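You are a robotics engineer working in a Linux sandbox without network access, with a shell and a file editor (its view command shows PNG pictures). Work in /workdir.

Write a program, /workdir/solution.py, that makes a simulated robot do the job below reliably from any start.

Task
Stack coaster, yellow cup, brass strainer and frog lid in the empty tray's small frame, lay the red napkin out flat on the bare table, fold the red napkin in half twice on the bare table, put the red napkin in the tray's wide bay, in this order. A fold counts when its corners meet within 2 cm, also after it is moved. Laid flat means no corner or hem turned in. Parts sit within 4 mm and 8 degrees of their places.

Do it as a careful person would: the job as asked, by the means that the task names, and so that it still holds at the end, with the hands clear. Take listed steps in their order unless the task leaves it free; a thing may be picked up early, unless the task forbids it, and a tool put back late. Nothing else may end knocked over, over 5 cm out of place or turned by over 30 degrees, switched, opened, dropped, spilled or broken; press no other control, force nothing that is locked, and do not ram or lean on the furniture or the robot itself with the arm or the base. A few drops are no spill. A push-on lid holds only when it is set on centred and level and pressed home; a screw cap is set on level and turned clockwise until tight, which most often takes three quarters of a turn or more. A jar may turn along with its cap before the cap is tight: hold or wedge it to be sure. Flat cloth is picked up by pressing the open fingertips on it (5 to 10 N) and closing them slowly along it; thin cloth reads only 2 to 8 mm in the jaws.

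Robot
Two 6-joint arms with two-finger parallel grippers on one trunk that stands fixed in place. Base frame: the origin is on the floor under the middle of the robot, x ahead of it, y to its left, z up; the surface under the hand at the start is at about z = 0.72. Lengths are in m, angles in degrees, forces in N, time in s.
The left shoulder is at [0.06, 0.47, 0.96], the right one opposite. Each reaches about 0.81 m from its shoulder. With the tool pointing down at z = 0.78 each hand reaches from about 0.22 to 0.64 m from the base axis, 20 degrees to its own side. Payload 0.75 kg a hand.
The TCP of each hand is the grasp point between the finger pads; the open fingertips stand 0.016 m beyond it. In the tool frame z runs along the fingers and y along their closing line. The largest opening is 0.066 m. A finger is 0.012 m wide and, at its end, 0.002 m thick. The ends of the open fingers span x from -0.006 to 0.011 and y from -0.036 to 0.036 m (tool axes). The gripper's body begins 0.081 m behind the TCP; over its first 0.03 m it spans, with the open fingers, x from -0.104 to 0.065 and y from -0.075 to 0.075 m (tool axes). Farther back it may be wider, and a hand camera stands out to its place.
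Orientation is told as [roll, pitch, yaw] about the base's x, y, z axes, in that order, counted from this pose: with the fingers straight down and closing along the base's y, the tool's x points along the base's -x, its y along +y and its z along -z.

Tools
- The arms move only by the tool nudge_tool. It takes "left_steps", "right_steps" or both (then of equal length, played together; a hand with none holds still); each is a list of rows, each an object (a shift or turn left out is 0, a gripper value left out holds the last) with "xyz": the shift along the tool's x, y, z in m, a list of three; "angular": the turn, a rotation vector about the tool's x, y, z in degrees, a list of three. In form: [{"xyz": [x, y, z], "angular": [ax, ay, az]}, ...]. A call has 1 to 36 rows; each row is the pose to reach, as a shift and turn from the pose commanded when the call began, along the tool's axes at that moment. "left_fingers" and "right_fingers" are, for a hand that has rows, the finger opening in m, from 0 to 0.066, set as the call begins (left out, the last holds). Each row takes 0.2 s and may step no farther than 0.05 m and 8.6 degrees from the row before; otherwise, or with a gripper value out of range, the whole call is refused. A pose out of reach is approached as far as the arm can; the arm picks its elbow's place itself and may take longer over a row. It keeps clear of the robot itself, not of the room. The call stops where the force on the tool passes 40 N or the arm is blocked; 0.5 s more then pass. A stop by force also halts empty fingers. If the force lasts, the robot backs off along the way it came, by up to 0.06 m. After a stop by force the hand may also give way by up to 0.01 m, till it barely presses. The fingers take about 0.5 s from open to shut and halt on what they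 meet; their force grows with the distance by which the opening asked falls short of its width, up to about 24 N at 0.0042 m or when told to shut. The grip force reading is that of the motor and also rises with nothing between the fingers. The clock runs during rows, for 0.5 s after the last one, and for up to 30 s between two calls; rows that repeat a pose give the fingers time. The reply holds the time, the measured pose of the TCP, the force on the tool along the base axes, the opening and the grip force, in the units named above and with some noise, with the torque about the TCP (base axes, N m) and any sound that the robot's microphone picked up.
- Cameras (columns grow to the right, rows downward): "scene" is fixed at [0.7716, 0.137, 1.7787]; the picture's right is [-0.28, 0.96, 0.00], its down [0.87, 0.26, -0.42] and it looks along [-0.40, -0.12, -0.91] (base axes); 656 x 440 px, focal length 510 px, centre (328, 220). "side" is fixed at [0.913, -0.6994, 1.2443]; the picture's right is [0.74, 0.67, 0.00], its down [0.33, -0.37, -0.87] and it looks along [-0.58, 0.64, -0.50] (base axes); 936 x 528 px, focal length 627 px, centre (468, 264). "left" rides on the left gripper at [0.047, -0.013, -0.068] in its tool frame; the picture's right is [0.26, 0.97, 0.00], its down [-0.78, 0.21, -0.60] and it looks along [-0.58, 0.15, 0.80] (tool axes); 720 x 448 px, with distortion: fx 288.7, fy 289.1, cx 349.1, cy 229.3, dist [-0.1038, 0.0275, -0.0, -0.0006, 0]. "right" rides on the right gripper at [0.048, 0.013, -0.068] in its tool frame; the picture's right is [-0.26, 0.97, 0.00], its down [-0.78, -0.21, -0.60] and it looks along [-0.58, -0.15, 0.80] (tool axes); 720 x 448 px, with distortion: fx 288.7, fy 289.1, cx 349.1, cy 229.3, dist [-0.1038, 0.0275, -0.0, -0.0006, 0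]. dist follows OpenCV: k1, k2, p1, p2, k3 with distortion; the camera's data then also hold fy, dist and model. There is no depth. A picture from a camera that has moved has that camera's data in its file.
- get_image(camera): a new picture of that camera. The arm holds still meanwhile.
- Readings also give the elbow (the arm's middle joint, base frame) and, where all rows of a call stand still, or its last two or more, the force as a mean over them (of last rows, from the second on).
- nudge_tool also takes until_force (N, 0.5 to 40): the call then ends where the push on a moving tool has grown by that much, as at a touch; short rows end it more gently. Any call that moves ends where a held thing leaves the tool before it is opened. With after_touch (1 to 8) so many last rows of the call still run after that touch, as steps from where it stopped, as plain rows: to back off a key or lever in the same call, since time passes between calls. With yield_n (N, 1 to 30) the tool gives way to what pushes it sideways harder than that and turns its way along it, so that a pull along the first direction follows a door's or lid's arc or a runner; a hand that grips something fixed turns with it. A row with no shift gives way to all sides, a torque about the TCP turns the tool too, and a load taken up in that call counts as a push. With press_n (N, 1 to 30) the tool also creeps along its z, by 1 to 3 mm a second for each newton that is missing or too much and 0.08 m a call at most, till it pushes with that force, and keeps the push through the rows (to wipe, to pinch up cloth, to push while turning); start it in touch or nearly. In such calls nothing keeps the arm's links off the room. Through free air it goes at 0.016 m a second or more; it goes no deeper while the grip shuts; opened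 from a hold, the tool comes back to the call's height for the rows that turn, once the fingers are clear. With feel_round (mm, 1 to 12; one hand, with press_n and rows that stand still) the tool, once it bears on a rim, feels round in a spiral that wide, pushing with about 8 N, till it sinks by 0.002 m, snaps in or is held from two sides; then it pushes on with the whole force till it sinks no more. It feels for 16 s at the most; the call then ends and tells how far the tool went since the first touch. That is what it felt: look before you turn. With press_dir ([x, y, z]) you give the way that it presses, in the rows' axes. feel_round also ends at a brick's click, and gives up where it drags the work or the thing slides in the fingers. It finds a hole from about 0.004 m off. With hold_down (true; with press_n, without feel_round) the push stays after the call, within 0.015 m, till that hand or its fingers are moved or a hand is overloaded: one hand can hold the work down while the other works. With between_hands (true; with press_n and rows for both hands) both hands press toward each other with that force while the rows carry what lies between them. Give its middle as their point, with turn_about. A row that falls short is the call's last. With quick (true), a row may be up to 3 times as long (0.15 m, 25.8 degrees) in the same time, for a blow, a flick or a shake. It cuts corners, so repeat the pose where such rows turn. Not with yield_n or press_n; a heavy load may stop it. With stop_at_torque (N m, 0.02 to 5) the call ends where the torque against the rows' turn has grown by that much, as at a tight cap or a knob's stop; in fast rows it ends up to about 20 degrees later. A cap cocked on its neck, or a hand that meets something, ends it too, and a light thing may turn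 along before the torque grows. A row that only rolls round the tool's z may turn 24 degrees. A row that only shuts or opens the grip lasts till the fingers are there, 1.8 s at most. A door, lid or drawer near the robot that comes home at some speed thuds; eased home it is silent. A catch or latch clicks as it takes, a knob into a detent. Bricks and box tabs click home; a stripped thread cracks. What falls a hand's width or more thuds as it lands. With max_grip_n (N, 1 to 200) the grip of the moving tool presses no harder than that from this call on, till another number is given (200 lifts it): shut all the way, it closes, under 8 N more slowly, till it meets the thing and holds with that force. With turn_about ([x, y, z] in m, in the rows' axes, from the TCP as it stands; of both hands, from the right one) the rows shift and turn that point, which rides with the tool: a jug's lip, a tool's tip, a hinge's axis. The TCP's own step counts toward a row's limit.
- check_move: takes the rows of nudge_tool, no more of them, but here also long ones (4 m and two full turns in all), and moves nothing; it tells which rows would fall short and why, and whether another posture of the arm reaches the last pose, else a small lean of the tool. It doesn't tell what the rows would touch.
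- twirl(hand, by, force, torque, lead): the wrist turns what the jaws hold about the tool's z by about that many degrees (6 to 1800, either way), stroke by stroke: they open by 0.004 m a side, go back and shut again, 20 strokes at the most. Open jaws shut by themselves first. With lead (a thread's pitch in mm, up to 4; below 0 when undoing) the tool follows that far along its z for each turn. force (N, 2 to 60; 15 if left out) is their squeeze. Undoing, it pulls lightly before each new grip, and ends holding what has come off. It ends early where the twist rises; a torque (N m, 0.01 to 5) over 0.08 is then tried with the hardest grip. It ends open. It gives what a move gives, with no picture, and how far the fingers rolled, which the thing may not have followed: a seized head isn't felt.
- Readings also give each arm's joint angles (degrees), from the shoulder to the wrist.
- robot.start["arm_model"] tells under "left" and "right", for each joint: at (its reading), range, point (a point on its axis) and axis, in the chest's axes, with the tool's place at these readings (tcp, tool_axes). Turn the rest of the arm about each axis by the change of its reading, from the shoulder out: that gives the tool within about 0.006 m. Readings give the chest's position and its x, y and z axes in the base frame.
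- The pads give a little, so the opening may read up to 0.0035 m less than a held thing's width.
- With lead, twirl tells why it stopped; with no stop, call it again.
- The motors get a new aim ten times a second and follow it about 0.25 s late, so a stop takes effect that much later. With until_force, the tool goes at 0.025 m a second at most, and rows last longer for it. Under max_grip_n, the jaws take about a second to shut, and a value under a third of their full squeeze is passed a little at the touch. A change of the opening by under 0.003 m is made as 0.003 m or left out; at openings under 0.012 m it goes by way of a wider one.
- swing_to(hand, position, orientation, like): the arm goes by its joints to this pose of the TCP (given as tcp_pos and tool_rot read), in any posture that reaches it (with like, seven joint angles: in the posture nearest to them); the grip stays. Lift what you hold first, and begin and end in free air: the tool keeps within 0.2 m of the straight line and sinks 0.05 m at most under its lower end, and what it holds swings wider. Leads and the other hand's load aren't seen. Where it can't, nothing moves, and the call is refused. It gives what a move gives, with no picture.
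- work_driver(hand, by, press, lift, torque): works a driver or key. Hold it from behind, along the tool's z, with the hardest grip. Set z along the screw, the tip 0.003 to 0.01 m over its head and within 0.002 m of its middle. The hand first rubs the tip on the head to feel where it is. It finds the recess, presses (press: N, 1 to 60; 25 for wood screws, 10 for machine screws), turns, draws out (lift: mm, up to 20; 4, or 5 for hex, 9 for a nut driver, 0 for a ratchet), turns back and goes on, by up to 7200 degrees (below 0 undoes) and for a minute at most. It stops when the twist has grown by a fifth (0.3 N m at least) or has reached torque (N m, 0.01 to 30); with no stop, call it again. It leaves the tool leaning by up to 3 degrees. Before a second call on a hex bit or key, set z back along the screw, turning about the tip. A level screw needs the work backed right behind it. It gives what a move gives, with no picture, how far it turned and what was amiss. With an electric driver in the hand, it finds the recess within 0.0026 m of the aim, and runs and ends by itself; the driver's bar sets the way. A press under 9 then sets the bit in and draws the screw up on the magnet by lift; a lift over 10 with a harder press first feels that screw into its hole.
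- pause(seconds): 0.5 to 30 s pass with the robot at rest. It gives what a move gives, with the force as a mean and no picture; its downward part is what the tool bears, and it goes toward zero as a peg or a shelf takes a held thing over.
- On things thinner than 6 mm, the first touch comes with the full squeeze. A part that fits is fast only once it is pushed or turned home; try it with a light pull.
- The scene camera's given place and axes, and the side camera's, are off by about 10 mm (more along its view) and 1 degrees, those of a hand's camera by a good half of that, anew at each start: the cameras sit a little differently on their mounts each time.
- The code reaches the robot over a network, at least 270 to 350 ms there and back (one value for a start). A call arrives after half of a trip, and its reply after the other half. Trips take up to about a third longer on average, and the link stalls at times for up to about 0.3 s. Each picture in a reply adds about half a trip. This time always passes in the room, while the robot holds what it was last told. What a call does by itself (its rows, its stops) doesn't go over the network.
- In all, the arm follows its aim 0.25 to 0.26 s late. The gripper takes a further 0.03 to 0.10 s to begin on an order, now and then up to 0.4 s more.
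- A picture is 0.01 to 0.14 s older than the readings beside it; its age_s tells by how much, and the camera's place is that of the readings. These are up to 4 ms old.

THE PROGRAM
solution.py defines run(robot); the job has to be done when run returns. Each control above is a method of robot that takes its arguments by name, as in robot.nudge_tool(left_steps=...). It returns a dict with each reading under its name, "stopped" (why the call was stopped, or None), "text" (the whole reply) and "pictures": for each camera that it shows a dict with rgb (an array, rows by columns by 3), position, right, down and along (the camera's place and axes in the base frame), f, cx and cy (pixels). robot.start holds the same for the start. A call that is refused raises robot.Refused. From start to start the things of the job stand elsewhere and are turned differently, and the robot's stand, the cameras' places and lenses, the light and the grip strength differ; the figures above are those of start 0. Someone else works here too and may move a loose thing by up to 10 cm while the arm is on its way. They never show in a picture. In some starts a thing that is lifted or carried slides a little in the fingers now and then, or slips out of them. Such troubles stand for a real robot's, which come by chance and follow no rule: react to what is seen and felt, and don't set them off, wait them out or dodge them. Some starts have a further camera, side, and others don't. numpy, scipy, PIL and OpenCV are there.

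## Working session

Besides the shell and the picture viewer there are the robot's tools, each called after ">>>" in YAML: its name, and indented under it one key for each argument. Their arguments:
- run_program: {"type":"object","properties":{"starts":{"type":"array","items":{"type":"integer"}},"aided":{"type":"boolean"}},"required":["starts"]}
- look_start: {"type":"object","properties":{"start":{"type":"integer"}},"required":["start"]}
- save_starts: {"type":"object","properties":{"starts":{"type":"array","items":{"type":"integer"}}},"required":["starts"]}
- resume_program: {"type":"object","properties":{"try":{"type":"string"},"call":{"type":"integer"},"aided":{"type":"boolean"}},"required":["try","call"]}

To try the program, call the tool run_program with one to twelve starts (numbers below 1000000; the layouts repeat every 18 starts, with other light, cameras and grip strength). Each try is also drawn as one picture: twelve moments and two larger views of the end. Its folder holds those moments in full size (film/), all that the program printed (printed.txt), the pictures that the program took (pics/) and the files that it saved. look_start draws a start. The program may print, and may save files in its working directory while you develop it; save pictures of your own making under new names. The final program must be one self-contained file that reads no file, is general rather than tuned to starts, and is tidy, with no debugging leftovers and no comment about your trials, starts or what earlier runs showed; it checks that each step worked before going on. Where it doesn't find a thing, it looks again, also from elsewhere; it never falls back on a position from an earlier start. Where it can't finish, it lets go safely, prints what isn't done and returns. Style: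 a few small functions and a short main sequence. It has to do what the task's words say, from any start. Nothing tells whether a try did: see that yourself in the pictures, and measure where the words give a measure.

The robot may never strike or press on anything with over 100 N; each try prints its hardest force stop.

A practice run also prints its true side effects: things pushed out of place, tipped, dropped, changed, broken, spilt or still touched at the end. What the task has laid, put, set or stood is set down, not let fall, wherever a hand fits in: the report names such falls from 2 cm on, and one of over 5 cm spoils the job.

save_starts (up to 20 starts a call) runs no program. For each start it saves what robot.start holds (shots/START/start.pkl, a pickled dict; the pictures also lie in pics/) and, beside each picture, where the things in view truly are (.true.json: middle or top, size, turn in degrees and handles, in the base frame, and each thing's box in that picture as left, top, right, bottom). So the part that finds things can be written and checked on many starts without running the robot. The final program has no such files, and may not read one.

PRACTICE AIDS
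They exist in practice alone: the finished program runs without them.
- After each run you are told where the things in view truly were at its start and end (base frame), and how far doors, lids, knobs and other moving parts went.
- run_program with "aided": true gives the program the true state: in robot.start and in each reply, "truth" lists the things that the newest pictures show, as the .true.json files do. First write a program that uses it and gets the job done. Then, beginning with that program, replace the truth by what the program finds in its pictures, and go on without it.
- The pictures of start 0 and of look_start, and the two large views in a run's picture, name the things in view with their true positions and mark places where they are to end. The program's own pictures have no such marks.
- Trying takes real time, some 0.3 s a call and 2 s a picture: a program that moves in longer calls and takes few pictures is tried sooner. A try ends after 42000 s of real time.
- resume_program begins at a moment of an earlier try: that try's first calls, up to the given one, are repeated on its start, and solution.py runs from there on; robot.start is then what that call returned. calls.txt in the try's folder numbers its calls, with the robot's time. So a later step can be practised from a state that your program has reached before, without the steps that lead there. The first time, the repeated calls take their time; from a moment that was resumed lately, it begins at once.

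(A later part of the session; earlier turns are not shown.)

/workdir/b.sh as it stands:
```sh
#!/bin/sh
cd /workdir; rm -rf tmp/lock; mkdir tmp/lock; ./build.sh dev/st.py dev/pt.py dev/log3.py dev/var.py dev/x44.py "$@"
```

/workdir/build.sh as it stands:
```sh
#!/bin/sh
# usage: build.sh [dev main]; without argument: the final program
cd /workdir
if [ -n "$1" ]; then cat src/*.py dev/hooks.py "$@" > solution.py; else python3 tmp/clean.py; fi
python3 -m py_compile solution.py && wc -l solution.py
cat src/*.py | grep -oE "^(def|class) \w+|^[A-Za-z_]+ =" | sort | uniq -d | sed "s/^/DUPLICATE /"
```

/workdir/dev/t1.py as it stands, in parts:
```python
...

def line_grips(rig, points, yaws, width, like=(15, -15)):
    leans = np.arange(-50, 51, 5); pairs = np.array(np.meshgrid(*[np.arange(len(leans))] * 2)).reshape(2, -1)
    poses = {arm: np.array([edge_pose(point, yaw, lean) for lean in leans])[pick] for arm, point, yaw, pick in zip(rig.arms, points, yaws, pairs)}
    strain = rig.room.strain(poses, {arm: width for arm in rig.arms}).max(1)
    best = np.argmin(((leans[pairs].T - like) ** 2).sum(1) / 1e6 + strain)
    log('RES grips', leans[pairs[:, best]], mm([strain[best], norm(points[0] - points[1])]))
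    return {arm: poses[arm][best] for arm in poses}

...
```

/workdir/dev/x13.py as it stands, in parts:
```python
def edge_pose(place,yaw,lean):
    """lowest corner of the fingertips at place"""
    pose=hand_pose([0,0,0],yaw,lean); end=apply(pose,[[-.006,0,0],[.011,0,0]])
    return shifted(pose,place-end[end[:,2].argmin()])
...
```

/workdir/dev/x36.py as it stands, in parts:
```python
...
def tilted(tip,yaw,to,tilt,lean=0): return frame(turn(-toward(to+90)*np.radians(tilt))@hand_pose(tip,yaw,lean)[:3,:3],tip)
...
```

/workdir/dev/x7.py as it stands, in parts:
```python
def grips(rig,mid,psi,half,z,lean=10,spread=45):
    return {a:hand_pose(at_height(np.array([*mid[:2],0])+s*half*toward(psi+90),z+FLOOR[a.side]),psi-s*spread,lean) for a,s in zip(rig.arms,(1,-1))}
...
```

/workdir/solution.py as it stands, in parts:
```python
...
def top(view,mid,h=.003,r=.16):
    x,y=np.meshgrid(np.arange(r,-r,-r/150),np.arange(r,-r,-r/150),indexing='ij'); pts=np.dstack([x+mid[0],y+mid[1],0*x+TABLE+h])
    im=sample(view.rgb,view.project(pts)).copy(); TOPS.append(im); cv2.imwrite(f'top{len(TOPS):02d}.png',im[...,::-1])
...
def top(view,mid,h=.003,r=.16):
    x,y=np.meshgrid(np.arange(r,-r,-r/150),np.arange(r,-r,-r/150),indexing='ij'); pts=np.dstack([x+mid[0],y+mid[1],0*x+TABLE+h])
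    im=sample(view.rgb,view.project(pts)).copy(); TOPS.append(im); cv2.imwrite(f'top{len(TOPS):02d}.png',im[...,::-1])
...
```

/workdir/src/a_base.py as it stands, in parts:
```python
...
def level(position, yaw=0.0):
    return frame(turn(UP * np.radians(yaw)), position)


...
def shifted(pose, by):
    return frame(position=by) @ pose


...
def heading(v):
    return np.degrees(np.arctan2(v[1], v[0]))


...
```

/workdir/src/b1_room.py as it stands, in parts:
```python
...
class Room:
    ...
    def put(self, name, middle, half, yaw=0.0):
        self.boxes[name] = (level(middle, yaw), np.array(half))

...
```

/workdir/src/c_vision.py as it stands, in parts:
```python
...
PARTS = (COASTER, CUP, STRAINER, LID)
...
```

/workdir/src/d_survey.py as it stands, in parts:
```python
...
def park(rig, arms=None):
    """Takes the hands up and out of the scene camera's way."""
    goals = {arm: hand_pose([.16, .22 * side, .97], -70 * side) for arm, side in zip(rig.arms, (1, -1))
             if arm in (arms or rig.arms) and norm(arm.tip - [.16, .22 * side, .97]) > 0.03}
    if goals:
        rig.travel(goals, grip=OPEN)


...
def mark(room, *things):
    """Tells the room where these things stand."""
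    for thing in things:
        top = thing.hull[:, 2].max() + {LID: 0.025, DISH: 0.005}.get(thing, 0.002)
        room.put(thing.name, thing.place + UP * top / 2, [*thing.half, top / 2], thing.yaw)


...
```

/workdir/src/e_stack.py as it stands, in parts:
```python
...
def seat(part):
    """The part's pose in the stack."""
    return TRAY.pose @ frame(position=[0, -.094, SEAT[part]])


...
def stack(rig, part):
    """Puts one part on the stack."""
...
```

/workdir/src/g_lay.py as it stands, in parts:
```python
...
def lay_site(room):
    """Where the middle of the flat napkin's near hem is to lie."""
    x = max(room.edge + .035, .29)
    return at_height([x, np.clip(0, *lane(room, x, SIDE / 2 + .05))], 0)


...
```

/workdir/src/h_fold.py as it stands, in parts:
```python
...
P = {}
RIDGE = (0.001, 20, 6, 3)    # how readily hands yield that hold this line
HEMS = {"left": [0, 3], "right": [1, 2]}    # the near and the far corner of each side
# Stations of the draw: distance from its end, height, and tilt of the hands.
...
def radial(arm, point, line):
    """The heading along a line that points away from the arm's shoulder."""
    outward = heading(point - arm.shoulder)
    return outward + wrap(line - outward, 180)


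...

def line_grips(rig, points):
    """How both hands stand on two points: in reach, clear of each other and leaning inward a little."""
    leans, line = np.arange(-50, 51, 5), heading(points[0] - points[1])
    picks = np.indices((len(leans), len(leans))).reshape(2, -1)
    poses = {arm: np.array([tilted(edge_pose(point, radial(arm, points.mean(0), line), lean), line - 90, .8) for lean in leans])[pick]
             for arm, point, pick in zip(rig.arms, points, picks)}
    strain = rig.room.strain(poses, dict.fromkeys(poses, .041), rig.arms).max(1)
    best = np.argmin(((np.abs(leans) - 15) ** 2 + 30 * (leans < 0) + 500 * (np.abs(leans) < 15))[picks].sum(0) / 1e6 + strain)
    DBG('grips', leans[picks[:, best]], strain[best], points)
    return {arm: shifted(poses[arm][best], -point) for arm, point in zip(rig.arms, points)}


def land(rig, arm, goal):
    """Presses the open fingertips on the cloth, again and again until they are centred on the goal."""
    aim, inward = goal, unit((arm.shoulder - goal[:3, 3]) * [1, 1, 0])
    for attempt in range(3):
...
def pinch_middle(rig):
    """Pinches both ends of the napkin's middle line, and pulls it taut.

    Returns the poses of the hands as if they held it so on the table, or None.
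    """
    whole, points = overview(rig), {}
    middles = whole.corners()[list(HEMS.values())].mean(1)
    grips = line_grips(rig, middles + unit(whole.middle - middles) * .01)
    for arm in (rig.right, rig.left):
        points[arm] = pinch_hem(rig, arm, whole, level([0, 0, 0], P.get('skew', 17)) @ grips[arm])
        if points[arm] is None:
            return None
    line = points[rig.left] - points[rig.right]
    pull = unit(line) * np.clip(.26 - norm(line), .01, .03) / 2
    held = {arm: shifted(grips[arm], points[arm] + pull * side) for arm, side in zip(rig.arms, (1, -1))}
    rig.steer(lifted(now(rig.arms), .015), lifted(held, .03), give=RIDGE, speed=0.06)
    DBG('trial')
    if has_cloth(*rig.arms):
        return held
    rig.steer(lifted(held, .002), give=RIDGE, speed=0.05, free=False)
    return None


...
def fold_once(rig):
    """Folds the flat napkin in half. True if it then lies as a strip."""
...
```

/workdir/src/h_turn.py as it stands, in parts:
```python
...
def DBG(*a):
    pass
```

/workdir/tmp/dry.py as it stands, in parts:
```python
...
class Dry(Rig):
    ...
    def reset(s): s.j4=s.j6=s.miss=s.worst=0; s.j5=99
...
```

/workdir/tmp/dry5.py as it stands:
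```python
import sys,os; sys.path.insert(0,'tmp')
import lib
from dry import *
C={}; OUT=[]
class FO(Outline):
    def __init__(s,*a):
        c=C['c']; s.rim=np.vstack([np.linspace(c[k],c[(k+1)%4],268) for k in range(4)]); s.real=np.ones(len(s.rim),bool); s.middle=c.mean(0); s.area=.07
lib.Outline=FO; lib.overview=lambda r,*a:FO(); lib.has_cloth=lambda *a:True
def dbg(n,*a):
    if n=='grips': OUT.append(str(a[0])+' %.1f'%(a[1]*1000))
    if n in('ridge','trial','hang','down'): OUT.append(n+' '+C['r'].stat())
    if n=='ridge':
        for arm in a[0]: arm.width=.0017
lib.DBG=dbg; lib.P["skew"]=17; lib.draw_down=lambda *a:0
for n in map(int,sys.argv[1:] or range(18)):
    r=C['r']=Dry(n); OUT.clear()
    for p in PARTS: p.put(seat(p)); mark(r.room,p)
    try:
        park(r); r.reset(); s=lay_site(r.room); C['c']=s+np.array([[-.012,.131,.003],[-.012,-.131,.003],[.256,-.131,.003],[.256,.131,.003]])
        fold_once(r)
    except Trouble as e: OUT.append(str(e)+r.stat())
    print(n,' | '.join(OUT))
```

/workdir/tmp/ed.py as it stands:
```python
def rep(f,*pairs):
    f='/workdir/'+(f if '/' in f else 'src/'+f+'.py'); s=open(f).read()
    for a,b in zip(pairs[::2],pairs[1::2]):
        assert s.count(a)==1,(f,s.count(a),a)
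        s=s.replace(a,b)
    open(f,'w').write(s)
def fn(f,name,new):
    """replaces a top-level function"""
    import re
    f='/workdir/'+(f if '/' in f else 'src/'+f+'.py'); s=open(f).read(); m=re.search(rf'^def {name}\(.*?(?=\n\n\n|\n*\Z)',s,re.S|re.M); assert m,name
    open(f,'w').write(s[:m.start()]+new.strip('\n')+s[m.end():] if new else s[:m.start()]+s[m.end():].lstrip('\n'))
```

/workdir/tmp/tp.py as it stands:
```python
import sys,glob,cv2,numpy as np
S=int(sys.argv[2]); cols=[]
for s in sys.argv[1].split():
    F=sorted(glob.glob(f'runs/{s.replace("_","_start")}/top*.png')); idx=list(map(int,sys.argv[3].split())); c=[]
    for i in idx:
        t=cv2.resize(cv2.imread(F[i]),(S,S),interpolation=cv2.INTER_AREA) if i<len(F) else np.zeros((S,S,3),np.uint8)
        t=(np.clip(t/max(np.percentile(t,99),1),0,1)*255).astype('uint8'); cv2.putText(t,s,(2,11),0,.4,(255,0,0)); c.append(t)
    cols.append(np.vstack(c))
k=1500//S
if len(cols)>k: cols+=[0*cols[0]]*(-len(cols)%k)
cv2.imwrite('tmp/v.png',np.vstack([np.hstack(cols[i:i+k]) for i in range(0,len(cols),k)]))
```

```bash
cd /workdir; grep -n "def halfway" -A12 src/b2_robot.py;  grep -n "def arm_strain" -A28 src/b1_room.py; cat > tmp/dry6.py <<'E'
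exec(open('tmp/dry5.py').read().split("for n in map")[0])
_m=Dry.move
def mv(s,*st,**k):
    b=s.miss; s.miss=0; r=_m(s,*st,**k)
    if C.get('on'):
        for a,p in st[-1].items(): print(a.side[0],p[:3,3].round(3),round(heading(p[:3,1])-90),round(np.degrees(np.arccos(-p[2,2]))),round(heading(p[:3,2])),np.degrees(a.joints).round(),'miss',round(s.miss*1000))
    return r
Dry.move=mv
r=C['r']=Dry(12)
for p in PARTS: p.put(seat(p)); mark(r.room,p)
park(r); r.reset(); s=lay_site(r.room); C['c']=s+np.array([[-.012,.131,.003],[-.012,-.131,.003],[.256,-.131,.003],[.256,.131,.003]]); C['on']=1; print(s)
fold_once(r)
E
python3 tmp/dry6.py
```

```text
86:    def halfway(self, a, b):
87-        """A pose between two, on the way round that the wrist can roll."""
88-        outward = np.array([heading(pose[:3, 3] - self.shoulder) for pose in (a, b)])
89-        first, last = outward + wrap([heading(pose[:3, 1]) - 90 for pose in (a, b)] - outward)
90-        half = np.r_[0, 0, 0, UP * np.radians(last - first) / 2]
91-        return between(nudged(a, half), nudged(b, -half), 0.5)
92-
93-    def true_pose(self, joints, error):
94-        return shifted(self.chain(joints + error[:6])[0], error[6:9])
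95-
96-    @property
97-    def pose(self):
98-        return self.true_pose(self.joints, self.error)
39:    def arm_strain(self, arm, poses, width, stretch=0):
40-        """For a stack of poses: the centres of the arm's balls, and by how much each limit is passed."""
41-        elbow, wrist, angles = arm.posture(poses)
42-        local = self.BALLS[:, :3] + np.outer(self.BALLS[:, 4], [0, width / 2, 0])
43-        hand = np.einsum("nij,kj->nki", poses[:, :3, :3], local) + poses[:, None, :3, 3]
44-        balls = np.hstack([hand, wrist[:, None] + (elbow - wrist)[:, None] * np.linspace(0, 1, 5)[:, None]])
45-        out, rise = norm((wrist - arm.shoulder)[:, None, :2]), wrist[:, 2:] - arm.shoulder[2]
46-        span = np.hypot(out, rise)
47-        down, aside = angles[:, 1:2] * np.cos(np.radians(angles[:, :1])), angles[:, 1:2] * np.sin(np.radians(angles[:, :1]))
48-        over = [span - 0.57 - stretch, 0.2 - span, (np.abs(angles[:, 1:]) - [118, 162]) / 500, (29 - down - np.hypot(aside, 10)) / 500,
49-                np.hypot(out - 0.302, np.minimum(rise - 0.047, 0)) - 0.294, (TABLE + self.MARGIN + self.RADII - balls[..., 2])[:, 6:]]
50-        for pose, half in self.boxes.values():
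51-            beyond = np.abs((balls - pose[:3, 3]) @ pose[:3, :3]) - half
52-            over.append(self.RADII + self.MARGIN - norm(np.maximum(beyond, 0)) - np.minimum(beyond.max(-1), 0))
53-        return balls, np.hstack(over)
54-
55-    def strain(self, poses, widths, moving):
56-        """By how much the moving arms pass each limit, for stacks of poses of one or both arms."""
57-        parts = [self.arm_strain(arm, poses[arm], widths[arm]) for arm in poses]
58-        over = [part[1] for arm, part in zip(poses, parts) if arm in moving]
59-        if len(parts) == 2:
60-            apart = norm(parts[0][0][:, :, None] - parts[1][0][:, None]) - self.RADII - self.RADII[:, None]
61-            over.append((3 * self.MARGIN - apart.min(-1)) / 2)
62-        return np.maximum(np.hstack(over), 0)
63-
64-    def ease(self, goals, widths, give, change=None):
65-        """Poses near the goals that pass no limit, the change that leads to them and the strain left.
66-
67-        give tells, for each arm that may yield, how readily it does: the shift, then the turns
[0.392 0.1   0.72 ]
r [ 0.38  -0.044  0.81 ] 90 0 0 [ 53.  44.  66.  -0.  69. -37.] miss 0
r [ 0.643 -0.047  0.809] 78 44 38 [ 35.  59.  51.   4.  27. -55.] miss 0
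r [ 0.51  -0.008  0.768] -253 36 95 [ 36.  61.  51.  38.  55. -93.] miss 0
r [ 0.51  -0.008  0.758] -253 35 106 [ 35.  70.  34.  36.  67. -84.] miss 0
r [ 0.51  -0.008  0.728] -253 35 106 [ 35.  70.  33.  36.  65. -85.] miss 65
r [ 0.506 -0.012  0.778] -253 35 106 [ 35.  65.  40.  36.  67. -84.] miss 0
r [ 0.506 -0.012  0.758] -253 35 106 [ 35.  67.  39.  36.  65. -85.] miss 0
r [ 0.506 -0.012  0.728] -253 35 106 [ 35.  70.  38.  37.  64. -87.] miss 21
r [ 0.509 -0.01   0.742] -253 35 105 [ 35.  70.  38.  37.  64. -87.] miss 0
l [0.38  0.244 0.81 ] -90 0 0 [ 35.  21. 109.  -0.  50. -55.] miss 0
l [0.646 0.245 0.81 ] -89 16 -26 [ 20.  54.  51.   2.  60. -70.] miss 0
l [0.509 0.223 0.764] -73 15 104 [ 33.  54.  60. -10.  78. -37.] miss 0
l [0.509 0.223 0.754] -73 15 104 [ 33.  55.  60. -10.  77. -36.] miss 0
l [0.509 0.223 0.724] -73 15 104 [ 33.  58.  60. -11.  74. -36.] miss 0
l [0.509 0.223 0.726] -73 15 104 [ 33.  58.  60. -11.  74. -36.] miss 0
l [0.51  0.236 0.754] -90 15 87 [ 33.  51.  68. -14.  70. -51.] miss 0
r [ 0.513 -0.021  0.758] 90 35 87 [ 36.  57.  60.  39.  46. -78.] miss 0
```

```bash
cd /workdir/tmp; cat > e2.py <<'E'
from ed import *
fn('h_fold','line_grips','''def line_grips(rig, points):
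    """How both hands stand on two points, square and askew: in reach, clear of each other and leaning inward a little."""
    leans, line = np.arange(-50, 51, 5), heading(points[0] - points[1])
    picks = np.indices((len(leans), len(leans))).reshape(2, -1)

    def poses(skew):
        return {arm: np.array([tilted(edge_pose(point, radial(arm, points.mean(0), line) + skew, lean), line - 90 + skew, .8)
                               for lean in leans])[pick] for arm, point, pick in zip(rig.arms, points, picks)}

    both = poses(0), poses(SKEW)
    strain = np.max([rig.room.strain(stack, dict.fromkeys(stack, .041), rig.arms).max(1) for stack in both], axis=0)
    best = np.argmin(((np.abs(leans) - 15) ** 2 + 30 * (leans < 0) + 500 * (np.abs(leans) < 15))[picks].sum(0) / 1e6 + strain)
    DBG('grips', leans[picks[:, best]], strain[best], points)
    return [{arm: shifted(stack[arm][best], -point) for arm, point in zip(rig.arms, points)} for stack in both]
''')
rep('h_fold',"    grips = line_grips(rig,","    square, askew = line_grips(rig,",
"level([0, 0, 0], P.get('skew', 17)) @ grips[arm])","askew[arm])",
"held = {arm: shifted(grips[arm],","held = {arm: shifted(square[arm],",
'HEMS = {','SKEW = 17                    # the fingers close askew to the hem by this much, which keeps the halves from shearing\nHEMS = {')
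E
python3 e2.py; cd ..; ./b.sh;  (timeout 100 python3 tmp/dry5.py 12 0 13 14 1 2 3 2>&1 | cut -c1-330) & (timeout 100 python3 tmp/dry5.py 4 5 7 11 15 2>&1 | cut -c1-330); wait; cat src/h_turn.py src/i_main.py
```

```text
2313 solution.py
4 [15 15] 0.0 | ridge 20/42/83 | ridge 12/34/55 | trial 20/36/82
5 [15 15] 0.0 | ridge 19/45/77 | ridge 14/31/58 | trial 18/33/77
7 [-15  20] 0.0 | ridge 27/43/87 | ridge 8/49/57 | trial 26/37/86
11 [-15  20] 0.0 | ridge 22/51/72 | ridge 10/43/66 | trial 21/44/72
15 [-15  20] 0.0 | ridge 23/51/80 | ridge 9/49/64 | trial 22/47/80
12 [15 50] 17.0 | ridge 57/27/107 MISS74 | ridge 16/40/70 | trial 66/35/108
0 [15 15] 0.0 | ridge 20/43/82 | ridge 12/33/56 | trial 19/35/81
13 [15 15] 0.0 | ridge 16/53/68 | ridge 20/26/64 | trial 19/29/69
14 [15 15] 0.0 | ridge 16/51/69 | ridge 19/27/63 | trial 21/29/75
1 [-15  20] 0.0 | ridge 27/42/88 | ridge 7/49/57 | trial 27/37/87
2 [15 15] 0.0 | ridge 16/45/80 | ridge 12/46/63 | trial 16/48/79
3 [-15  20] 0.0 | ridge 22/50/79 | ridge 9/49/64 | trial 22/47/79


# ---------------------------------------------------------------- the second fold, and stowing
# One hand lifts an end of the folded napkin a little by its crease. The other one passes a finger under the raised
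# hem and along it to the open corner. So it takes all layers there by their faces, flat and in line.

# Stations of that finger: shares of its depth and of the hem, height and share of its roll; and height of the crease.
SLIDE = [(-.9, 1, .03, 1, .05), (-.3, 1, .014, 1, .05), (.95, 1, .004, 1, .05), (1, 1, .028, 1, .05), (1, .45, .02, .5, .04), (1, 0, .014, 0, .025)]


class End:
    """The right (side 1) or left end of the folded napkin. Its axes run into the cloth, to the crease and up."""

    def __init__(self, corner, yaw, side, opposite=None):
        self.corner, self.yaw, self.side, self.opposite = at_height(corner, 0), yaw, side, opposite
        self.axes = np.array([toward(yaw), toward(yaw + 90 * side), UP])

    def at(self, *offset):
        return self.corner + np.array(offset) @ self.axes

    def sight(self, view):
        """Puts the open corner where a picture shows it. False if it does not."""
        corner = Outline(view, self.corner, .08, .006).squared(self.corner, -self.axes[:2])
        DBG('sight', self, corner)
        self.corner = self.corner if corner is None else corner
        return corner is not None

    def crease_hand(self, tip, share):
        """The hand that holds the crease, after a share of the turn."""
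        return tilted(hand_pose(tip, self.yaw + 190 + 135 * share), self.yaw - 125, 32)

    def corner_hand(self, tip, tilt, lean, roll=0):
        """The hand that holds the open corner, tilted into the cloth, leaning and rolled away from the crease."""
        return tilted(hand_pose(tip, self.yaw - (90 + roll) * self.side, lean), self.yaw, tilt)


def standing(pose, width, point):
    """The tilted hand, opened to a width, with the middle of its lower fingertip just over a point."""
    edge = apply(pose, [[x, -np.sign(pose[2, 1]) * (width / 2 + .002), 0] for x in (-.006, .011)])
    return shifted(pose, point - np.r_[edge.mean(0)[:2], edge[:, 2].min()])


def pinch_crease(rig, arm, end, guess, along, outside, tilt):
    """Pins the layers near the crease's end with one fingertip, and rolls the crease up against it with the other."""
    width = .036
    rig.travel({arm: viewpoint(rig, arm, guess, end.yaw + 180, 20, .09)}, grip=width, max_grip_n=200)
    outline = Outline(rig.look(arm), guess, .1, .006)
    crease = outline.squared(guess, end.axes[:2] * [[-1], [1]])
    if crease is None:
        return False
    DBG('crease', end, crease)

    def hand(lean, short):
        pose = tilted(hand_pose(crease, end.yaw + 180, lean), end.yaw - 90 * end.side, tilt)
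        into, out, _ = end.axes @ (outline.rim - crease).T
        edge = out[np.abs(into - along - short + .008) < .012].max(initial=-.006)
        return standing(pose, width, crease + [along + short, edge + outside, .002] @ end.axes)

    goal = cheapest(rig, arm, [(abs(lean - 20) + 1500 * short, hand(lean, short))
                               for lean in range(5, 56, 5) for short in np.arange(0, .041, .005)], width)
    end.short = max((goal[:3, 3] - crease) @ end.axes[0] - along, 0)
    rig.steer({arm: shifted(goal, UP * .03)})
    rig.lower({arm: goal}, hover=.012, within=.003)
    for grip in np.linspace(width, .009, 4):
        behind = (arm.tip - goal[:3, 3]) @ end.axes[1] + (width - grip) / 4
        bear_down(rig, arm, -end.axes[1] * behind * (grip < width), grip, 5)
        DBG('closing', arm)
    ease_off(rig, arm)
    rig.stay([arm], grip=0)
    DBG('pinched', end, arm)
    return has_cloth(arm)


def take_corner(rig, arm, lifter, end, bite):
    """Raises the pinched crease, slides a finger in under it and on to the open corner, and shuts the hand there."""
    def raised(height):
        return {lifter: shifted(pinch, [0, -height ** 2 / .22, height] @ end.axes)}

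    inset, slit = (.024, P.get('slit', .006)) if end.side > 0 else (.03, P.get('slit3', .03))

    def slide(tilt, lean, back, roll):
        run = (lifter.tip - end.corner) @ end.axes[1] - inset - .005
        return [{arm: standing(end.corner_hand(end.corner, tilt, lean - back * rolled, roll * rolled), OPEN if into < 1 else slit,
                               end.at(into * bite, inset + run * share, height))} | raised(crease)
                for into, share, height, rolled, crease in SLIDE]

    pinch = tilted(lifter.pose, end.yaw - 90 * end.side, max(30 - np.degrees(abs(lifter.pose[2, 1])), 0))
    rig.steer(raised(.03), raised(.05), speed=0.05)
    if not (end.sight(rig.look(arm)) and has_cloth(lifter)):
        rig.steer(raised(.015), speed=0.05)
        return False
    way = min((slide(*angles) for angles in product((57, 53, 49, 45), (10, -5), (0, 12, 24), (0, 15, 30))),
              key=lambda way: max(rig.strain(way), .002))
    for part, grip in ((way[:2], None), (way[2:3], None), ([{arm: way[3][arm]}], slit), (way[4:], None)):
        rig.steer(*part, give=(.001, 5, 10, 10), speed=0.05, grip=grip)
        DBG('slide', end, arm)
    end.bite, end.span = end.axes @ (arm.tip - end.corner), max((pinch[:3, 3] - arm.tip) @ end.axes[1], .095)
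    rig.stay([arm], grip=0)
    return has_cloth(arm, lifter)


def slip_off(rig, arm):
    """Opens the hand a little and draws it back along its fingers."""
    rig.stay([arm], grip=.024)
    rig.steer({arm: arm.pose @ frame(position=-UP * .065)}, give=FREE, speed=0.06)


def take_end(rig, side, pinches, bite, thickness):
    """Takes an end of the folded napkin in both hands. Returns the end, or None.

    If only the upper layers come, their crease is pushed back to bare the one below for the next pinch.
    """
    lifter, taker = rig.arms[::side]
    for along, outside, tilt in pinches:
        corners = overview(rig).corners()
        crease, corner, opposite = corners[[1, 2, 3] if side > 0 else [0, 3, 2]]
        end = End(corner, heading(side * np.array([1, -1, -1, 1]) @ corners), side, opposite)
        DBG('end', end)
        rig.travel({taker: end.corner_hand(end.at(-.03, -.01, .085), 30, 0)}, grip=OPEN, max_grip_n=200)
        taken = pinch_crease(rig, lifter, end, crease, along, outside, tilt) and take_corner(rig, taker, lifter, end, bite)
        DBG('taken', end, taken)
        if taken and taker.width > thickness:
            return end
        if taken and along < .03:
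            back = at_height(lifter.tip + end.axes[0] * P.get('bare', .035), .008)
            rig.steer({lifter: shifted(lifter.pose, back - lifter.tip)}, speed=0.05)
        for arm in (taker, lifter):
            slip_off(rig, arm)
    return None


def held_length(rig):
    """How far the hem reaches in between the right hand's fingers, as the left hand sees it."""
    beside = apply(rig.right.pose, [np.linspace([.02, 0, 0], [.02, 0, -.059], 60)])
    return np.clip(redness(rig.look(rig.left), beside)[0].sum() / 1000, .031, .046)


def apart(poses):
    left, right = poses.values()
    return norm((left - right)[:3, 3])


def turn_over(rig, end):
    """Draws the strip along by its held end, turns that over like a page and lays it on the other end.

    How high the end is lifted sets the length of the upper half.
    """
    def hands(angle, radius):
        ray, share = [-np.cos(np.radians(angle)), 0, np.sin(np.radians(angle))] @ far.axes, angle / 180
        tip = far.at(-SIDE / 2, end.bite[1] + P.get('in', .003) * share, .004) + ray * radius
        return {rig.left: far.crease_hand(tip + far.axes[1] * (end.span - .007 + .003 * share) + ray * ((ear - .011) * share - end.short), share),
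                rig.right: far.corner_hand(tip, 60 - 50 * share, 10)}

    def swing(*stations):
        rig.steer(*(way := [hands(*station) for station in stations]), give=TAUT, speed=0.06)
        end.span += apart(now(rig.arms)) - apart(way[-1])

    (x, y, _), ear = end.opposite, held_length(rig)
    DBG('ear', ear)
    clear = DISH.place[1] + .085 * np.abs(toward(DISH.yaw)).sum()
    far, lift, reach = End([x, min(max(clear + SIDE / 2 + .01, (x - .42) / 2), y)], 90, 1), SIDE / 2 - ear - P.get('lift', .012), SIDE / 2 - ear - P.get('reach', .01)
    first = hands(25, .09)
    ahead = far.axes[0] * max(rig.right.tip[1] - first[rig.right][1, 3] - .04, 0)
    rig.steer({arm: shifted(first[arm], ahead) for arm in rig.arms}, give=TAUT, speed=0.06, free=False)
    for stations in (((25, .09), (60, .08)), ((90, lift), (120, lift - .005)), ((145, reach), (165, reach))):
        swing(*stations)
        view, lower = rig.look(rig.right), End(far.corner, -90, -1)
        view.clear[:, :int(view.project(rig.right.tip)[0]) + 10] = 0
        lower.sight(view)
        far.corner = lower.corner
        DBG('far', far)
    for _ in range(8):
        taut = apart(now(rig.arms))
        end.span -= .005
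        swing((165, reach))
        if apart(now(rig.arms)) < taut - .0022:
            break
    rig.steer(hands(P.get('last', 174), reach), give=TAUT, speed=0.04, free=False)
    DBG('far', far)
    smooth_off(rig, min(far.corner[1] + P.get('wipe', .033), TRAY.place[1] - .163))


def smooth_off(rig, y):
    """Lets go of the hem that stands up between the fingers, and wipes it down to the left as far as y."""
    rig.stay(rig.arms, grip=P.get('op', .026))
    DBG('off', rig.right)
    rig.steer({arm: shifted(arm.pose, [0, y - arm.tip[1], 0]) for arm in rig.arms}, give=TAUT, speed=0.04)
    DBG('off', rig.right)
    rig.steer(lifted(now(rig.arms), .07), give=FREE)


def fold_again(rig):
    """Folds the strip in half. True if it then lies as a square."""
    end = take_end(rig, 1, [(.025, .014, 7.5), (.025, .011, 4.5), (.03, .008, 4)], P.get('bite2', .037), 0)
    if not end:
        return False
    turn_over(rig, end)
    return overview(rig).fills(.145, .14, .04)


def fold_napkin(rig):
    """Lays the napkin out and folds it twice; begins anew if a fold does not come out."""
    for attempt in range(2):
        lay_out(rig)
        if fold_once(rig) and fold_again(rig):
            return
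        let_go(rig, rig.arms)
    raise Trouble("the corners do not meet")


# Stations of the hand that lays the folded napkin down: x, y and height from its middle, lean and tilt.
STAND = [(-.005, -.07, .19, 30, 0), (-.005, -.074, .15, 30, 5), (.012, -.055, .122, 20, 15), (.02, -.012, .095, 13, 28),
         (.024, .018, .058, 12, 38), (.032, .028, .03, 12, 40), (.044, .032, .02, 12, 40)]


def make_room(rig):
    """Draws the folded napkin away from the stack, if a hand would not fit between them."""
    corners = overview(rig).corners()
    by = corners[:, 1].max() - TRAY.place[1] + .295
    if by > .015:
        tow(rig, corners[1:3].mean(0) + [0, .035, 0], toward(-90) * by)


def stow(rig):
    """Lifts the folded napkin by its open corner, stands it on its fold in the tray's wide bay and lays it down."""
    def hand(place, x, y, height, lean, tilt):
        return {rig.left: place @ tilted(hand_pose([x, y, height], 0, lean), -90, tilt)}

    make_room(rig)
    end = take_end(rig, -1, [(.05, .009, 11), (.02, .009, 9), (.014, .012, 5), (.014, .01, 7)] * 2, P.get('bite3', .05), .00215)
    if not end:
        raise Trouble("cannot pick up the folded napkin")
    slip_off(rig, rig.right)
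    park(rig, [rig.right])
    here, bay = level(end.at(.07, .07, 0), end.yaw + 90), TRAY.pose @ frame(position=[0, .044, .006])
    rig.steer(*[hand(here, *station) for station in ((.04, .03, .07, 15, 32), (.01, .02, .13, 25, 15), (-.02, .03, .19, 30, 0))], speed=0.08)
    DBG('carry', 'up')
    rig.travel(hand(bay, 0, -.02, .28, 30, 0), over=.29, give=HELD, speed=0.12)
    for way in (STAND[:2], STAND[2:4], STAND[4:]):
        rig.steer(*[hand(bay, *station) for station in way], give=TAUT, speed=0.07)
        DBG('carry', 'lay')
    slip_off(rig, rig.left)
    DBG('off', rig.left)
    if not overview(rig).fills(.145, .14, .03):
        raise Trouble("the napkin has come unfolded")


def DBG(*a):
    pass


# ---------------------------------------------------------------- the job

def withdraw(rig):
    """Sets down whatever the hands still hold, and takes them clear."""
    for arm in rig.arms:
        if .0006 < arm.width < .059:
            floor = rig.room.top_near(arm.tip, .03) + .003
            rig.move({arm: shifted(arm.pose, UP * min(0, floor - arm.tip[2]))}, speed=0.04, free=False, until_force=10)
            rig.stay([arm], grip=OPEN)
            rig.move(lifted(now([arm]), .06), speed=0.06)
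    park(rig)


def run(robot):
    rig = Rig(robot)
    steps = {"find the things": survey,
             **{f"stack the {part.name}": partial(stack, part=part) for part in PARTS},
             "lay out and fold the napkin": fold_napkin,
             "put the napkin in the tray": stow}
    try:
        for name in list(steps):
            steps[name](rig)
            del steps[name]
    except Trouble as trouble:
        print(f"Not done: {'; '.join(steps)}. Reason: {trouble}.")
        with suppress(Trouble):
            withdraw(rig)
```

```bash
cd /workdir/tmp; cat > e3.py <<'E'
from ed import *
fn('h_fold','line_grips','''def line_grips(rig, points):
    """How both hands stand on two points: in reach, clear of each other and leaning inward a little.

    Returns that for fingers that close square to the line, and askew. Pinched askew, the halves shear less.
    """
    leans, line = np.arange(-50, 51, 5), heading(points[0] - points[1])
    picks = np.indices((len(leans), len(leans))).reshape(2, -1)
    dislike = ((np.abs(leans) - 15) ** 2 + 30 * (leans < 0) + 500 * (np.abs(leans) < 15))[picks].sum(0) / 1e6

    def poses(skew):
        return {arm: np.array([tilted(edge_pose(point, radial(arm, points.mean(0), line) + skew, lean), line - 90 + skew, .8)
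                               for lean in leans])[pick] for arm, point, pick in zip(rig.arms, points, picks)}

    for skew in (17, 11, 5):
        both = poses(0), poses(skew)
        strain = np.max([rig.room.strain(stack, dict.fromkeys(stack, .041), rig.arms).max(1) for stack in both], axis=0)
        best = np.argmin(dislike + strain)
        if strain[best] < .002:
            break
    DBG('grips', leans[picks[:, best]], strain[best], points)
    return [{arm: shifted(stack[arm][best], -point) for arm, point in zip(rig.arms, points)} for stack in both]
''')
rep('h_fold','SKEW = 17                    # the fingers close askew to the hem by this much, which keeps the halves from shearing\n','')
E
python3 e3.py; cd ..; (timeout 100 python3 tmp/dry5.py 12 0 2>&1 | cut -c1-330); ./build.sh; cp solution.py bak/final_252.py; cp -r src bak/src_252
cat > tmp/undef.py <<'E'
import ast,builtins
src=open('/workdir/solution.py').read()
t=ast.parse(src)
defined=set(dir(builtins)); top=set()
for n in ast.walk(t):
    if isinstance(n,(ast.FunctionDef,ast.ClassDef)): defined.add(n.name); top.add(n.name)
    elif isinstance(n,ast.Name) and isinstance(n.ctx,(ast.Store,ast.Del)): defined.add(n.id); top.add(n.id)
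    elif isinstance(n,ast.arg): defined.add(n.arg)
    elif isinstance(n,(ast.Import,ast.ImportFrom)):
        for a in n.names: defined.add((a.asname or a.name).split('.')[0]); top.add((a.asname or a.name).split('.')[0])
    elif isinstance(n,ast.ExceptHandler) and n.name: defined.add(n.name)
used={n.id for n in ast.walk(t) if isinstance(n,ast.Name) and isinstance(n.ctx,ast.Load)}|{n.attr for n in ast.walk(t) if isinstance(n,ast.Attribute)}
print('undefined',{n.id for n in ast.walk(t) if isinstance(n,ast.Name) and n.id not in defined}); print('unused',top-used)
print([ (i+1,len(l)) for i,l in enumerate(src.splitlines()) if len(l)>135])
E
python3 tmp/undef.py; grep -n "DBG\|P\.get\|truth\|open(\|print(" solution.py
```

```text
12 [-15  40] 0.0 | ridge 46/27/87 | ridge 13/50/70 | trial 47/46/86
0 [15 15] 0.0 | ridge 20/43/82 | ridge 12/33/56 | trial 19/35/81
1943 solution.py
undefined set()
unused {'__init__', '_', 'least_squares'}
[(1435, 137), (1692, 148), (1828, 146), (1908, 141)]
1394:def lies_open(room, outline):
1493:        is_open, ear = lies_open(rig.room, outline), dog_ear(outline)
1941:        print(f"Not done: {'; '.join(steps)}. Reason: {trouble}.")
```

```bash
cd /workdir; python3 tmp/tp.py '251_416 251_417 251_413 251_418' 300 '0 1 2 3'; for s in 416 417; do echo == $s; awk '/RES F1/{p=1} p' runs/251_start$s/dev.txt | grep RES | cut -c1-200 | head -34; done
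```

```text
== 416
RES F1 True T-B left [8, 1, 8] right [12, -1, 11]
RES state t1 254
RES  overview 0.0362 [138, 283] -1 0.93 [127, 277, 132, 268] (0.51, 0.737)
RES  overview 0.0361 [138, 283] -1 0.93 [127, 277, 132, 268] (0.51, 0.737)
RES end 1 [488, -77] 89 [[275, 6, 2], [276, -2, 10], [3, -6, 12], [4, 6, 1]]
RES  crease [-19, 129]
RES  eased [[-3, -5, 1]] [0.0081]
RES  pinched 0.0022 hd-92 t22>-69 [-4, 126, 8] moved [[-17, 24, -3], [-13, 11, 0]] [(123, 7.2), (123, 7.6), (129, 8.1), (121, 9.4)]
RES  sight ([-21, 15], [[2, 8, 8], [6, 4, 1]])
RES  slide hd-42 t59>106 [77, 59, -6] [-9, 92, 25] [[2, 9, 8], [6, 5, 1]]
RES  slide hd-42 t59>106 [79, 56, -2] [36, 94, 6] [[-1, 10, 8], [2, 6, 1]]
RES  slide hd-44 t59>105 [81, 56, -5] [33, 91, 28] [[-9, 19, 9], [-11, 17, 1]]
RES  slide hd-0 t49>96 [70, 46, -23] [42, 23, 18] [[29, -7, 24], [17, -7, 29]]
RES  taken True [0.0022, 0.0019] [[-33, -3, -13], [-28, -12, -29]] [45, 23, 95]
RES  ear [31]
RES  sight ([-34, -28], [[4, 13, 3], [5, 3, 10]])
RES  far [519, 70] c [[-4, 13, 3], [-5, 3, 10], [-216, 27, 89], [-236, 32, 83]] tips [[-208, 134, 73], [-207, 59, 71]] ['hd-36 t38>-38', 'hd-0 t45>77'] [0.0022, 0.0019]
RES  sight ([2, 1], [[1, 12, 3], [2, 3, 10]])
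RES  far [519, 68] c [[-1, 12, 3], [-2, 3, 10], [-93, -7, 95], [-109, -2, 99]] tips [[-80, 100, 90], [-86, 27, 77]] ['hd5 t33>-34', 'hd0 t28>69'] [0.0022, 0.0019]
RES  sight ([0, -2], [[1, 14, 3], [2, 5, 10]])
RES  far [520, 68] c [[-1, 14, 3], [-2, 5, 10], [-49, -4, 49], [-67, 0, 54]] tips [[-31, 107, 38], [-46, 26, 28]] ['hd36 t39>-27', 'hd1 t23>48'] [0.0022, 0.0019]
RES  far [520, 68] c [[2, 14, 3], [2, 5, 10], [-44, -6, 46], [-61, -3, 49]] tips [[-25, 101, 18], [-40, 24, 23]] ['hd39 t38>-21', 'hd-0 t26>52'] [0.0022, 0.0019]
RES  off [511, 71] [[-4, 0, 3], [5, 0, 10], [17, -31, 41], [25, -37, 33]] tip [-14, -42, 22]
RES  off [511, 72] [[-4, -1, 2], [5, 1, 3], [26, -7, 1], [30, -22, 5]] tip [-12, 26, 24]
RES  overview 0.0194 [141, 157] -5 0.88 [150, 116, 134, 134] (0.28, 0.739)
RES F2 True 3D 40 xy 39 [[-18, 6, 2], [-9, 8, 3], [12, 0, 1], [16, -15, 5]]
RES state t2 309
RES  overview 0.0194 [141, 157] -5 0.88 [150, 116, 134, 134] (0.28, 0.739)
RES  overview 0.0194 [141, 157] -6 0.88 [150, 116, 134, 134] (0.28, 0.739)
RES room 3D 40 xy 39 [[-18, 6, 2], [-9, 8, 3], [12, 0, 1], [16, -15, 5]] [36, -308, 3]
RES  overview 0.0194 [141, 157] -5 0.88 [150, 116, 134, 134] (0.28, 0.739)
RES end -1 [533, 60] -97 [[-7, 28, 2], [-10, 19, 3], [-5, -3, 1], [9, -9, 5]]
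RES  crease [-1, 150]
RES  eased [[2, 0, 4]] [0.0081]
== 417
RES F1 True T-B left [7, 6, 4] right [13, 8, 10]
RES state t1 299
RES  overview 0.0361 [137, 284] 1 0.92 [133, 275, 133, 268] (0.5, 0.739)
RES  overview 0.0361 [137, 285] 1 0.92 [133, 275, 133, 268] (0.5, 0.739)
RES end 1 [455, -59] 92 [[266, 0, 5], [271, -7, 9], [0, -6, 11], [-7, 7, 1]]
RES  crease [-24, 129]
RES  eased [[-3, 5, 1]] [0.0084]
RES  pinched 0.002 hd-89 t22>-62 [-1, 111, 4] moved [[1, -1, -1], [5, -9, 0]] [(124, 7.5), (125, 7.6), (122, 9.2), (117, 10.2)]
RES  sight ([-10, -13], [[9, 3, 10], [5, 8, 1]])
RES  slide hd-4 t55>132 [56, 76, -2] [-9, 107, 17] [[2, 6, 9], [-1, 9, 1]]
RES  slide hd0 t55>133 [56, 77, 2] [35, 104, 5] [[4, 7, 12], [-3, 14, 6]]
RES  slide hd1 t52>130 [56, 71, -3] [37, 104, 26] [[-13, 23, 21], [-16, 25, 20]]
RES  slide hd2 t45>99 [61, 48, -9] [37, 22, 15] [[27, 1, 26], [15, 5, 23]]
RES  taken True [0.002, 0.002] [[-20, -2, -21], [-17, -13, -21]] [41, 22, 102]
RES  ear [39]
RES  sight ([-1, -53], [[0, 13, 6], [0, 3, 8]])
RES  far [501, 29] c [[0, 13, 6], [0, 3, 8], [-192, 63, 95], [-196, 63, 89]] tips [[-179, 167, 76], [-172, 78, 76]] ['hd-36 t36>-37', 'hd0 t45>76'] [0.002, 0.002]
RES  sight ([-21, 7], [[4, 12, 5], [0, 3, 7]])
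RES  far [494, 50] c [[-4, 12, 5], [0, 3, 7], [-129, 5, 96], [-134, 4, 91]] tips [[-104, 107, 86], [-115, 20, 71]] ['hd6 t32>-35', 'hd0 t28>69'] [0.002, 0.002]
RES  sight False
RES  far [494, 50] c [[-3, 12, 5], [2, 3, 8], [-60, 10, 52], [-68, 8, 49]] tips [[-30, 113, 39], [-52, 24, 25]] ['hd42 t33>-36', 'hd-0 t17>54'] [0.002, 0.002]
RES  far [494, 50] c [[-1, 12, 5], [4, 3, 8], [-54, 11, 46], [-61, 9, 44]] tips [[-20, 110, 14], [-47, 25, 19]] ['hd49 t32>-32', 'hd-1 t15>52'] [0.002, 0.002]
RES  off [487, 51] [[-5, -3, 6], [5, 2, 10], [4, -55, 13], [8, -56, 5]] tip [-19, -47, 19]
RES  off [487, 53] [[-5, -3, 1], [5, 3, 2], [3, 22, 8], [7, -31, 25]] tip [-16, 28, 19]
RES  overview 0.0192 [141, 149] 8 0.91 [120, 134, 135, 138] (0.28, 0.745)
RES F2 True 3D 53 xy 51 [[-7, 0, 1], [2, 6, 2], [0, 23, 10], [4, -28, 25]]
RES state t2 354
RES  overview 0.0192 [141, 150] 8 0.91 [120, 134, 135, 138] (0.28, 0.745)
RES  overview 0.0192 [141, 149] 8 0.91 [120, 134, 135, 138] (0.28, 0.745)
RES room 3D 53 xy 51 [[-7, 0, 1], [2, 6, 2], [0, 23, 10], [4, -28, 25]] [50, -320, 10]
RES  overview 0.0192 [141, 149] 8 0.91 [120, 134, 135, 138] (0.28, 0.745)
RES end -1 [482, 66] -84 [[16, 2, 1], [11, -8, 2], [-6, -8, 10], [45, -6, 25]]
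RES  crease [-3, 127]
RES  eased [[0, 0, 1]] [0.0092]
```

View /workdir/tmp/v.png

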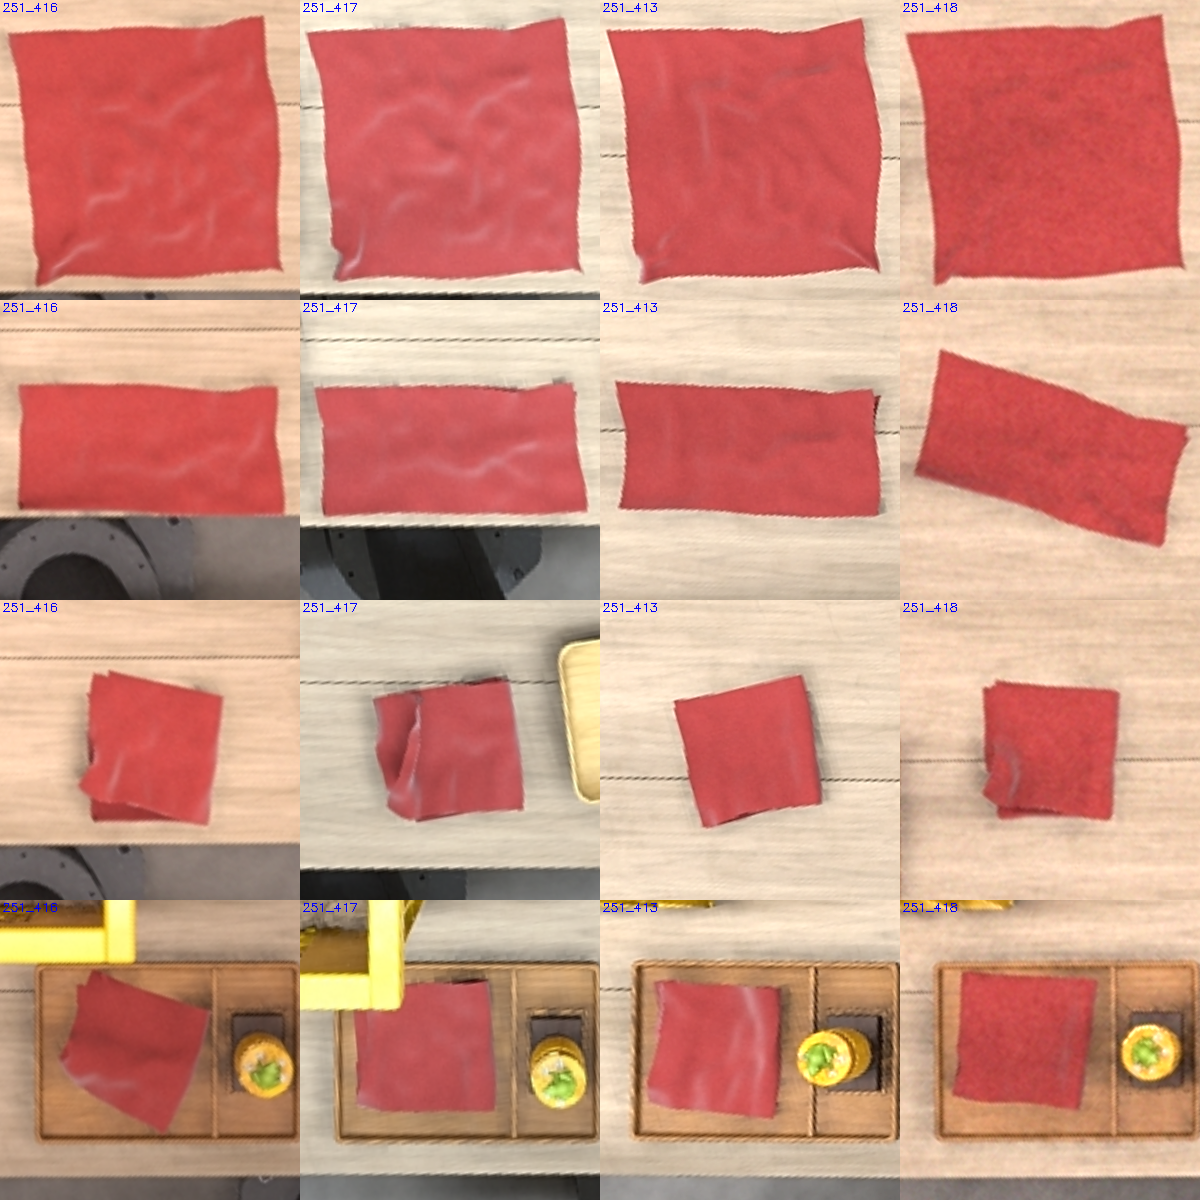

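```bash
cd /workdir; grep -n "least_squares" src/*.py; for n in 1435 1692 1828 1908; do sed -n ${n}p solution.py; done; awk 'length>125' solution.py | wc -l; head -40 solution.py; grep -n -i "trial\|start \|run \|earlier\|batch\|layout\|tried\|found that" solution.py | grep '#\|"""' | head -20
```

```text
src/a_base.py:16:from scipy.optimize import least_squares
                + sum(max(angle - 98, 0) / 600 - .02 * handy(rig, arm, tip, inward) for arm, (tip, inward, angle) in zip(rig.arms, pair))
SLIDE = [(-.9, 1, .03, 1, .05), (-.3, 1, .014, 1, .05), (.95, 1, .004, 1, .05), (1, 1, .028, 1, .05), (1, .45, .02, .5, .04), (1, 0, .014, 0, .025)]
        return {rig.left: far.crease_hand(tip + far.axes[1] * (end.span - .007 + .003 * share) + ray * ((ear - .011) * share - end.short), share),
    rig.steer(*[hand(here, *station) for station in ((.04, .03, .07, 15, 32), (.01, .02, .13, 25, 15), (-.02, .03, .19, 30, 0))], speed=0.08)
11
"""Stacks a guest tea set in its tray, then lays out, folds and stows the napkin.

The scene camera finds things and checks each step; the hand cameras calibrate the arms
and measure close up. A hand's pose is that of the point between its fingertips.
Lengths are in metres and angles in degrees unless a comment says otherwise.
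"""
import copy
from collections import namedtuple
from contextlib import suppress
from functools import partial
from itertools import count, permutations, product, takewhile

import cv2
import numpy as np
from scipy import ndimage
from scipy.optimize import least_squares
from scipy.spatial.transform import Rotation

TABLE = 0.72                 # height of the table top
TIP = 0.016                  # fingertips beyond the TCP
OPEN = 0.066                 # largest finger opening
UP = np.array([0.0, 0.0, 1.0])


class Trouble(Exception):
    """A step that could not be done."""


# ---------------------------------------------------------------- geometry

def turn(vector):
    """Rotation matrix of a rotation vector in radians."""
    return cv2.Rodrigues(np.asarray(vector, float))[0]


def frame(rotation=np.eye(3), position=(0, 0, 0)):
    pose = np.eye(4)
    pose[:3, :3], pose[:3, 3] = rotation, position
    return pose

1425:    """A corner for each hand: best both ends of a straight hem, and not at places that have been tried.
1696:    """The right (side 1) or left end of the folded napkin. Its axes run into the cloth, to the crease and up."""
```

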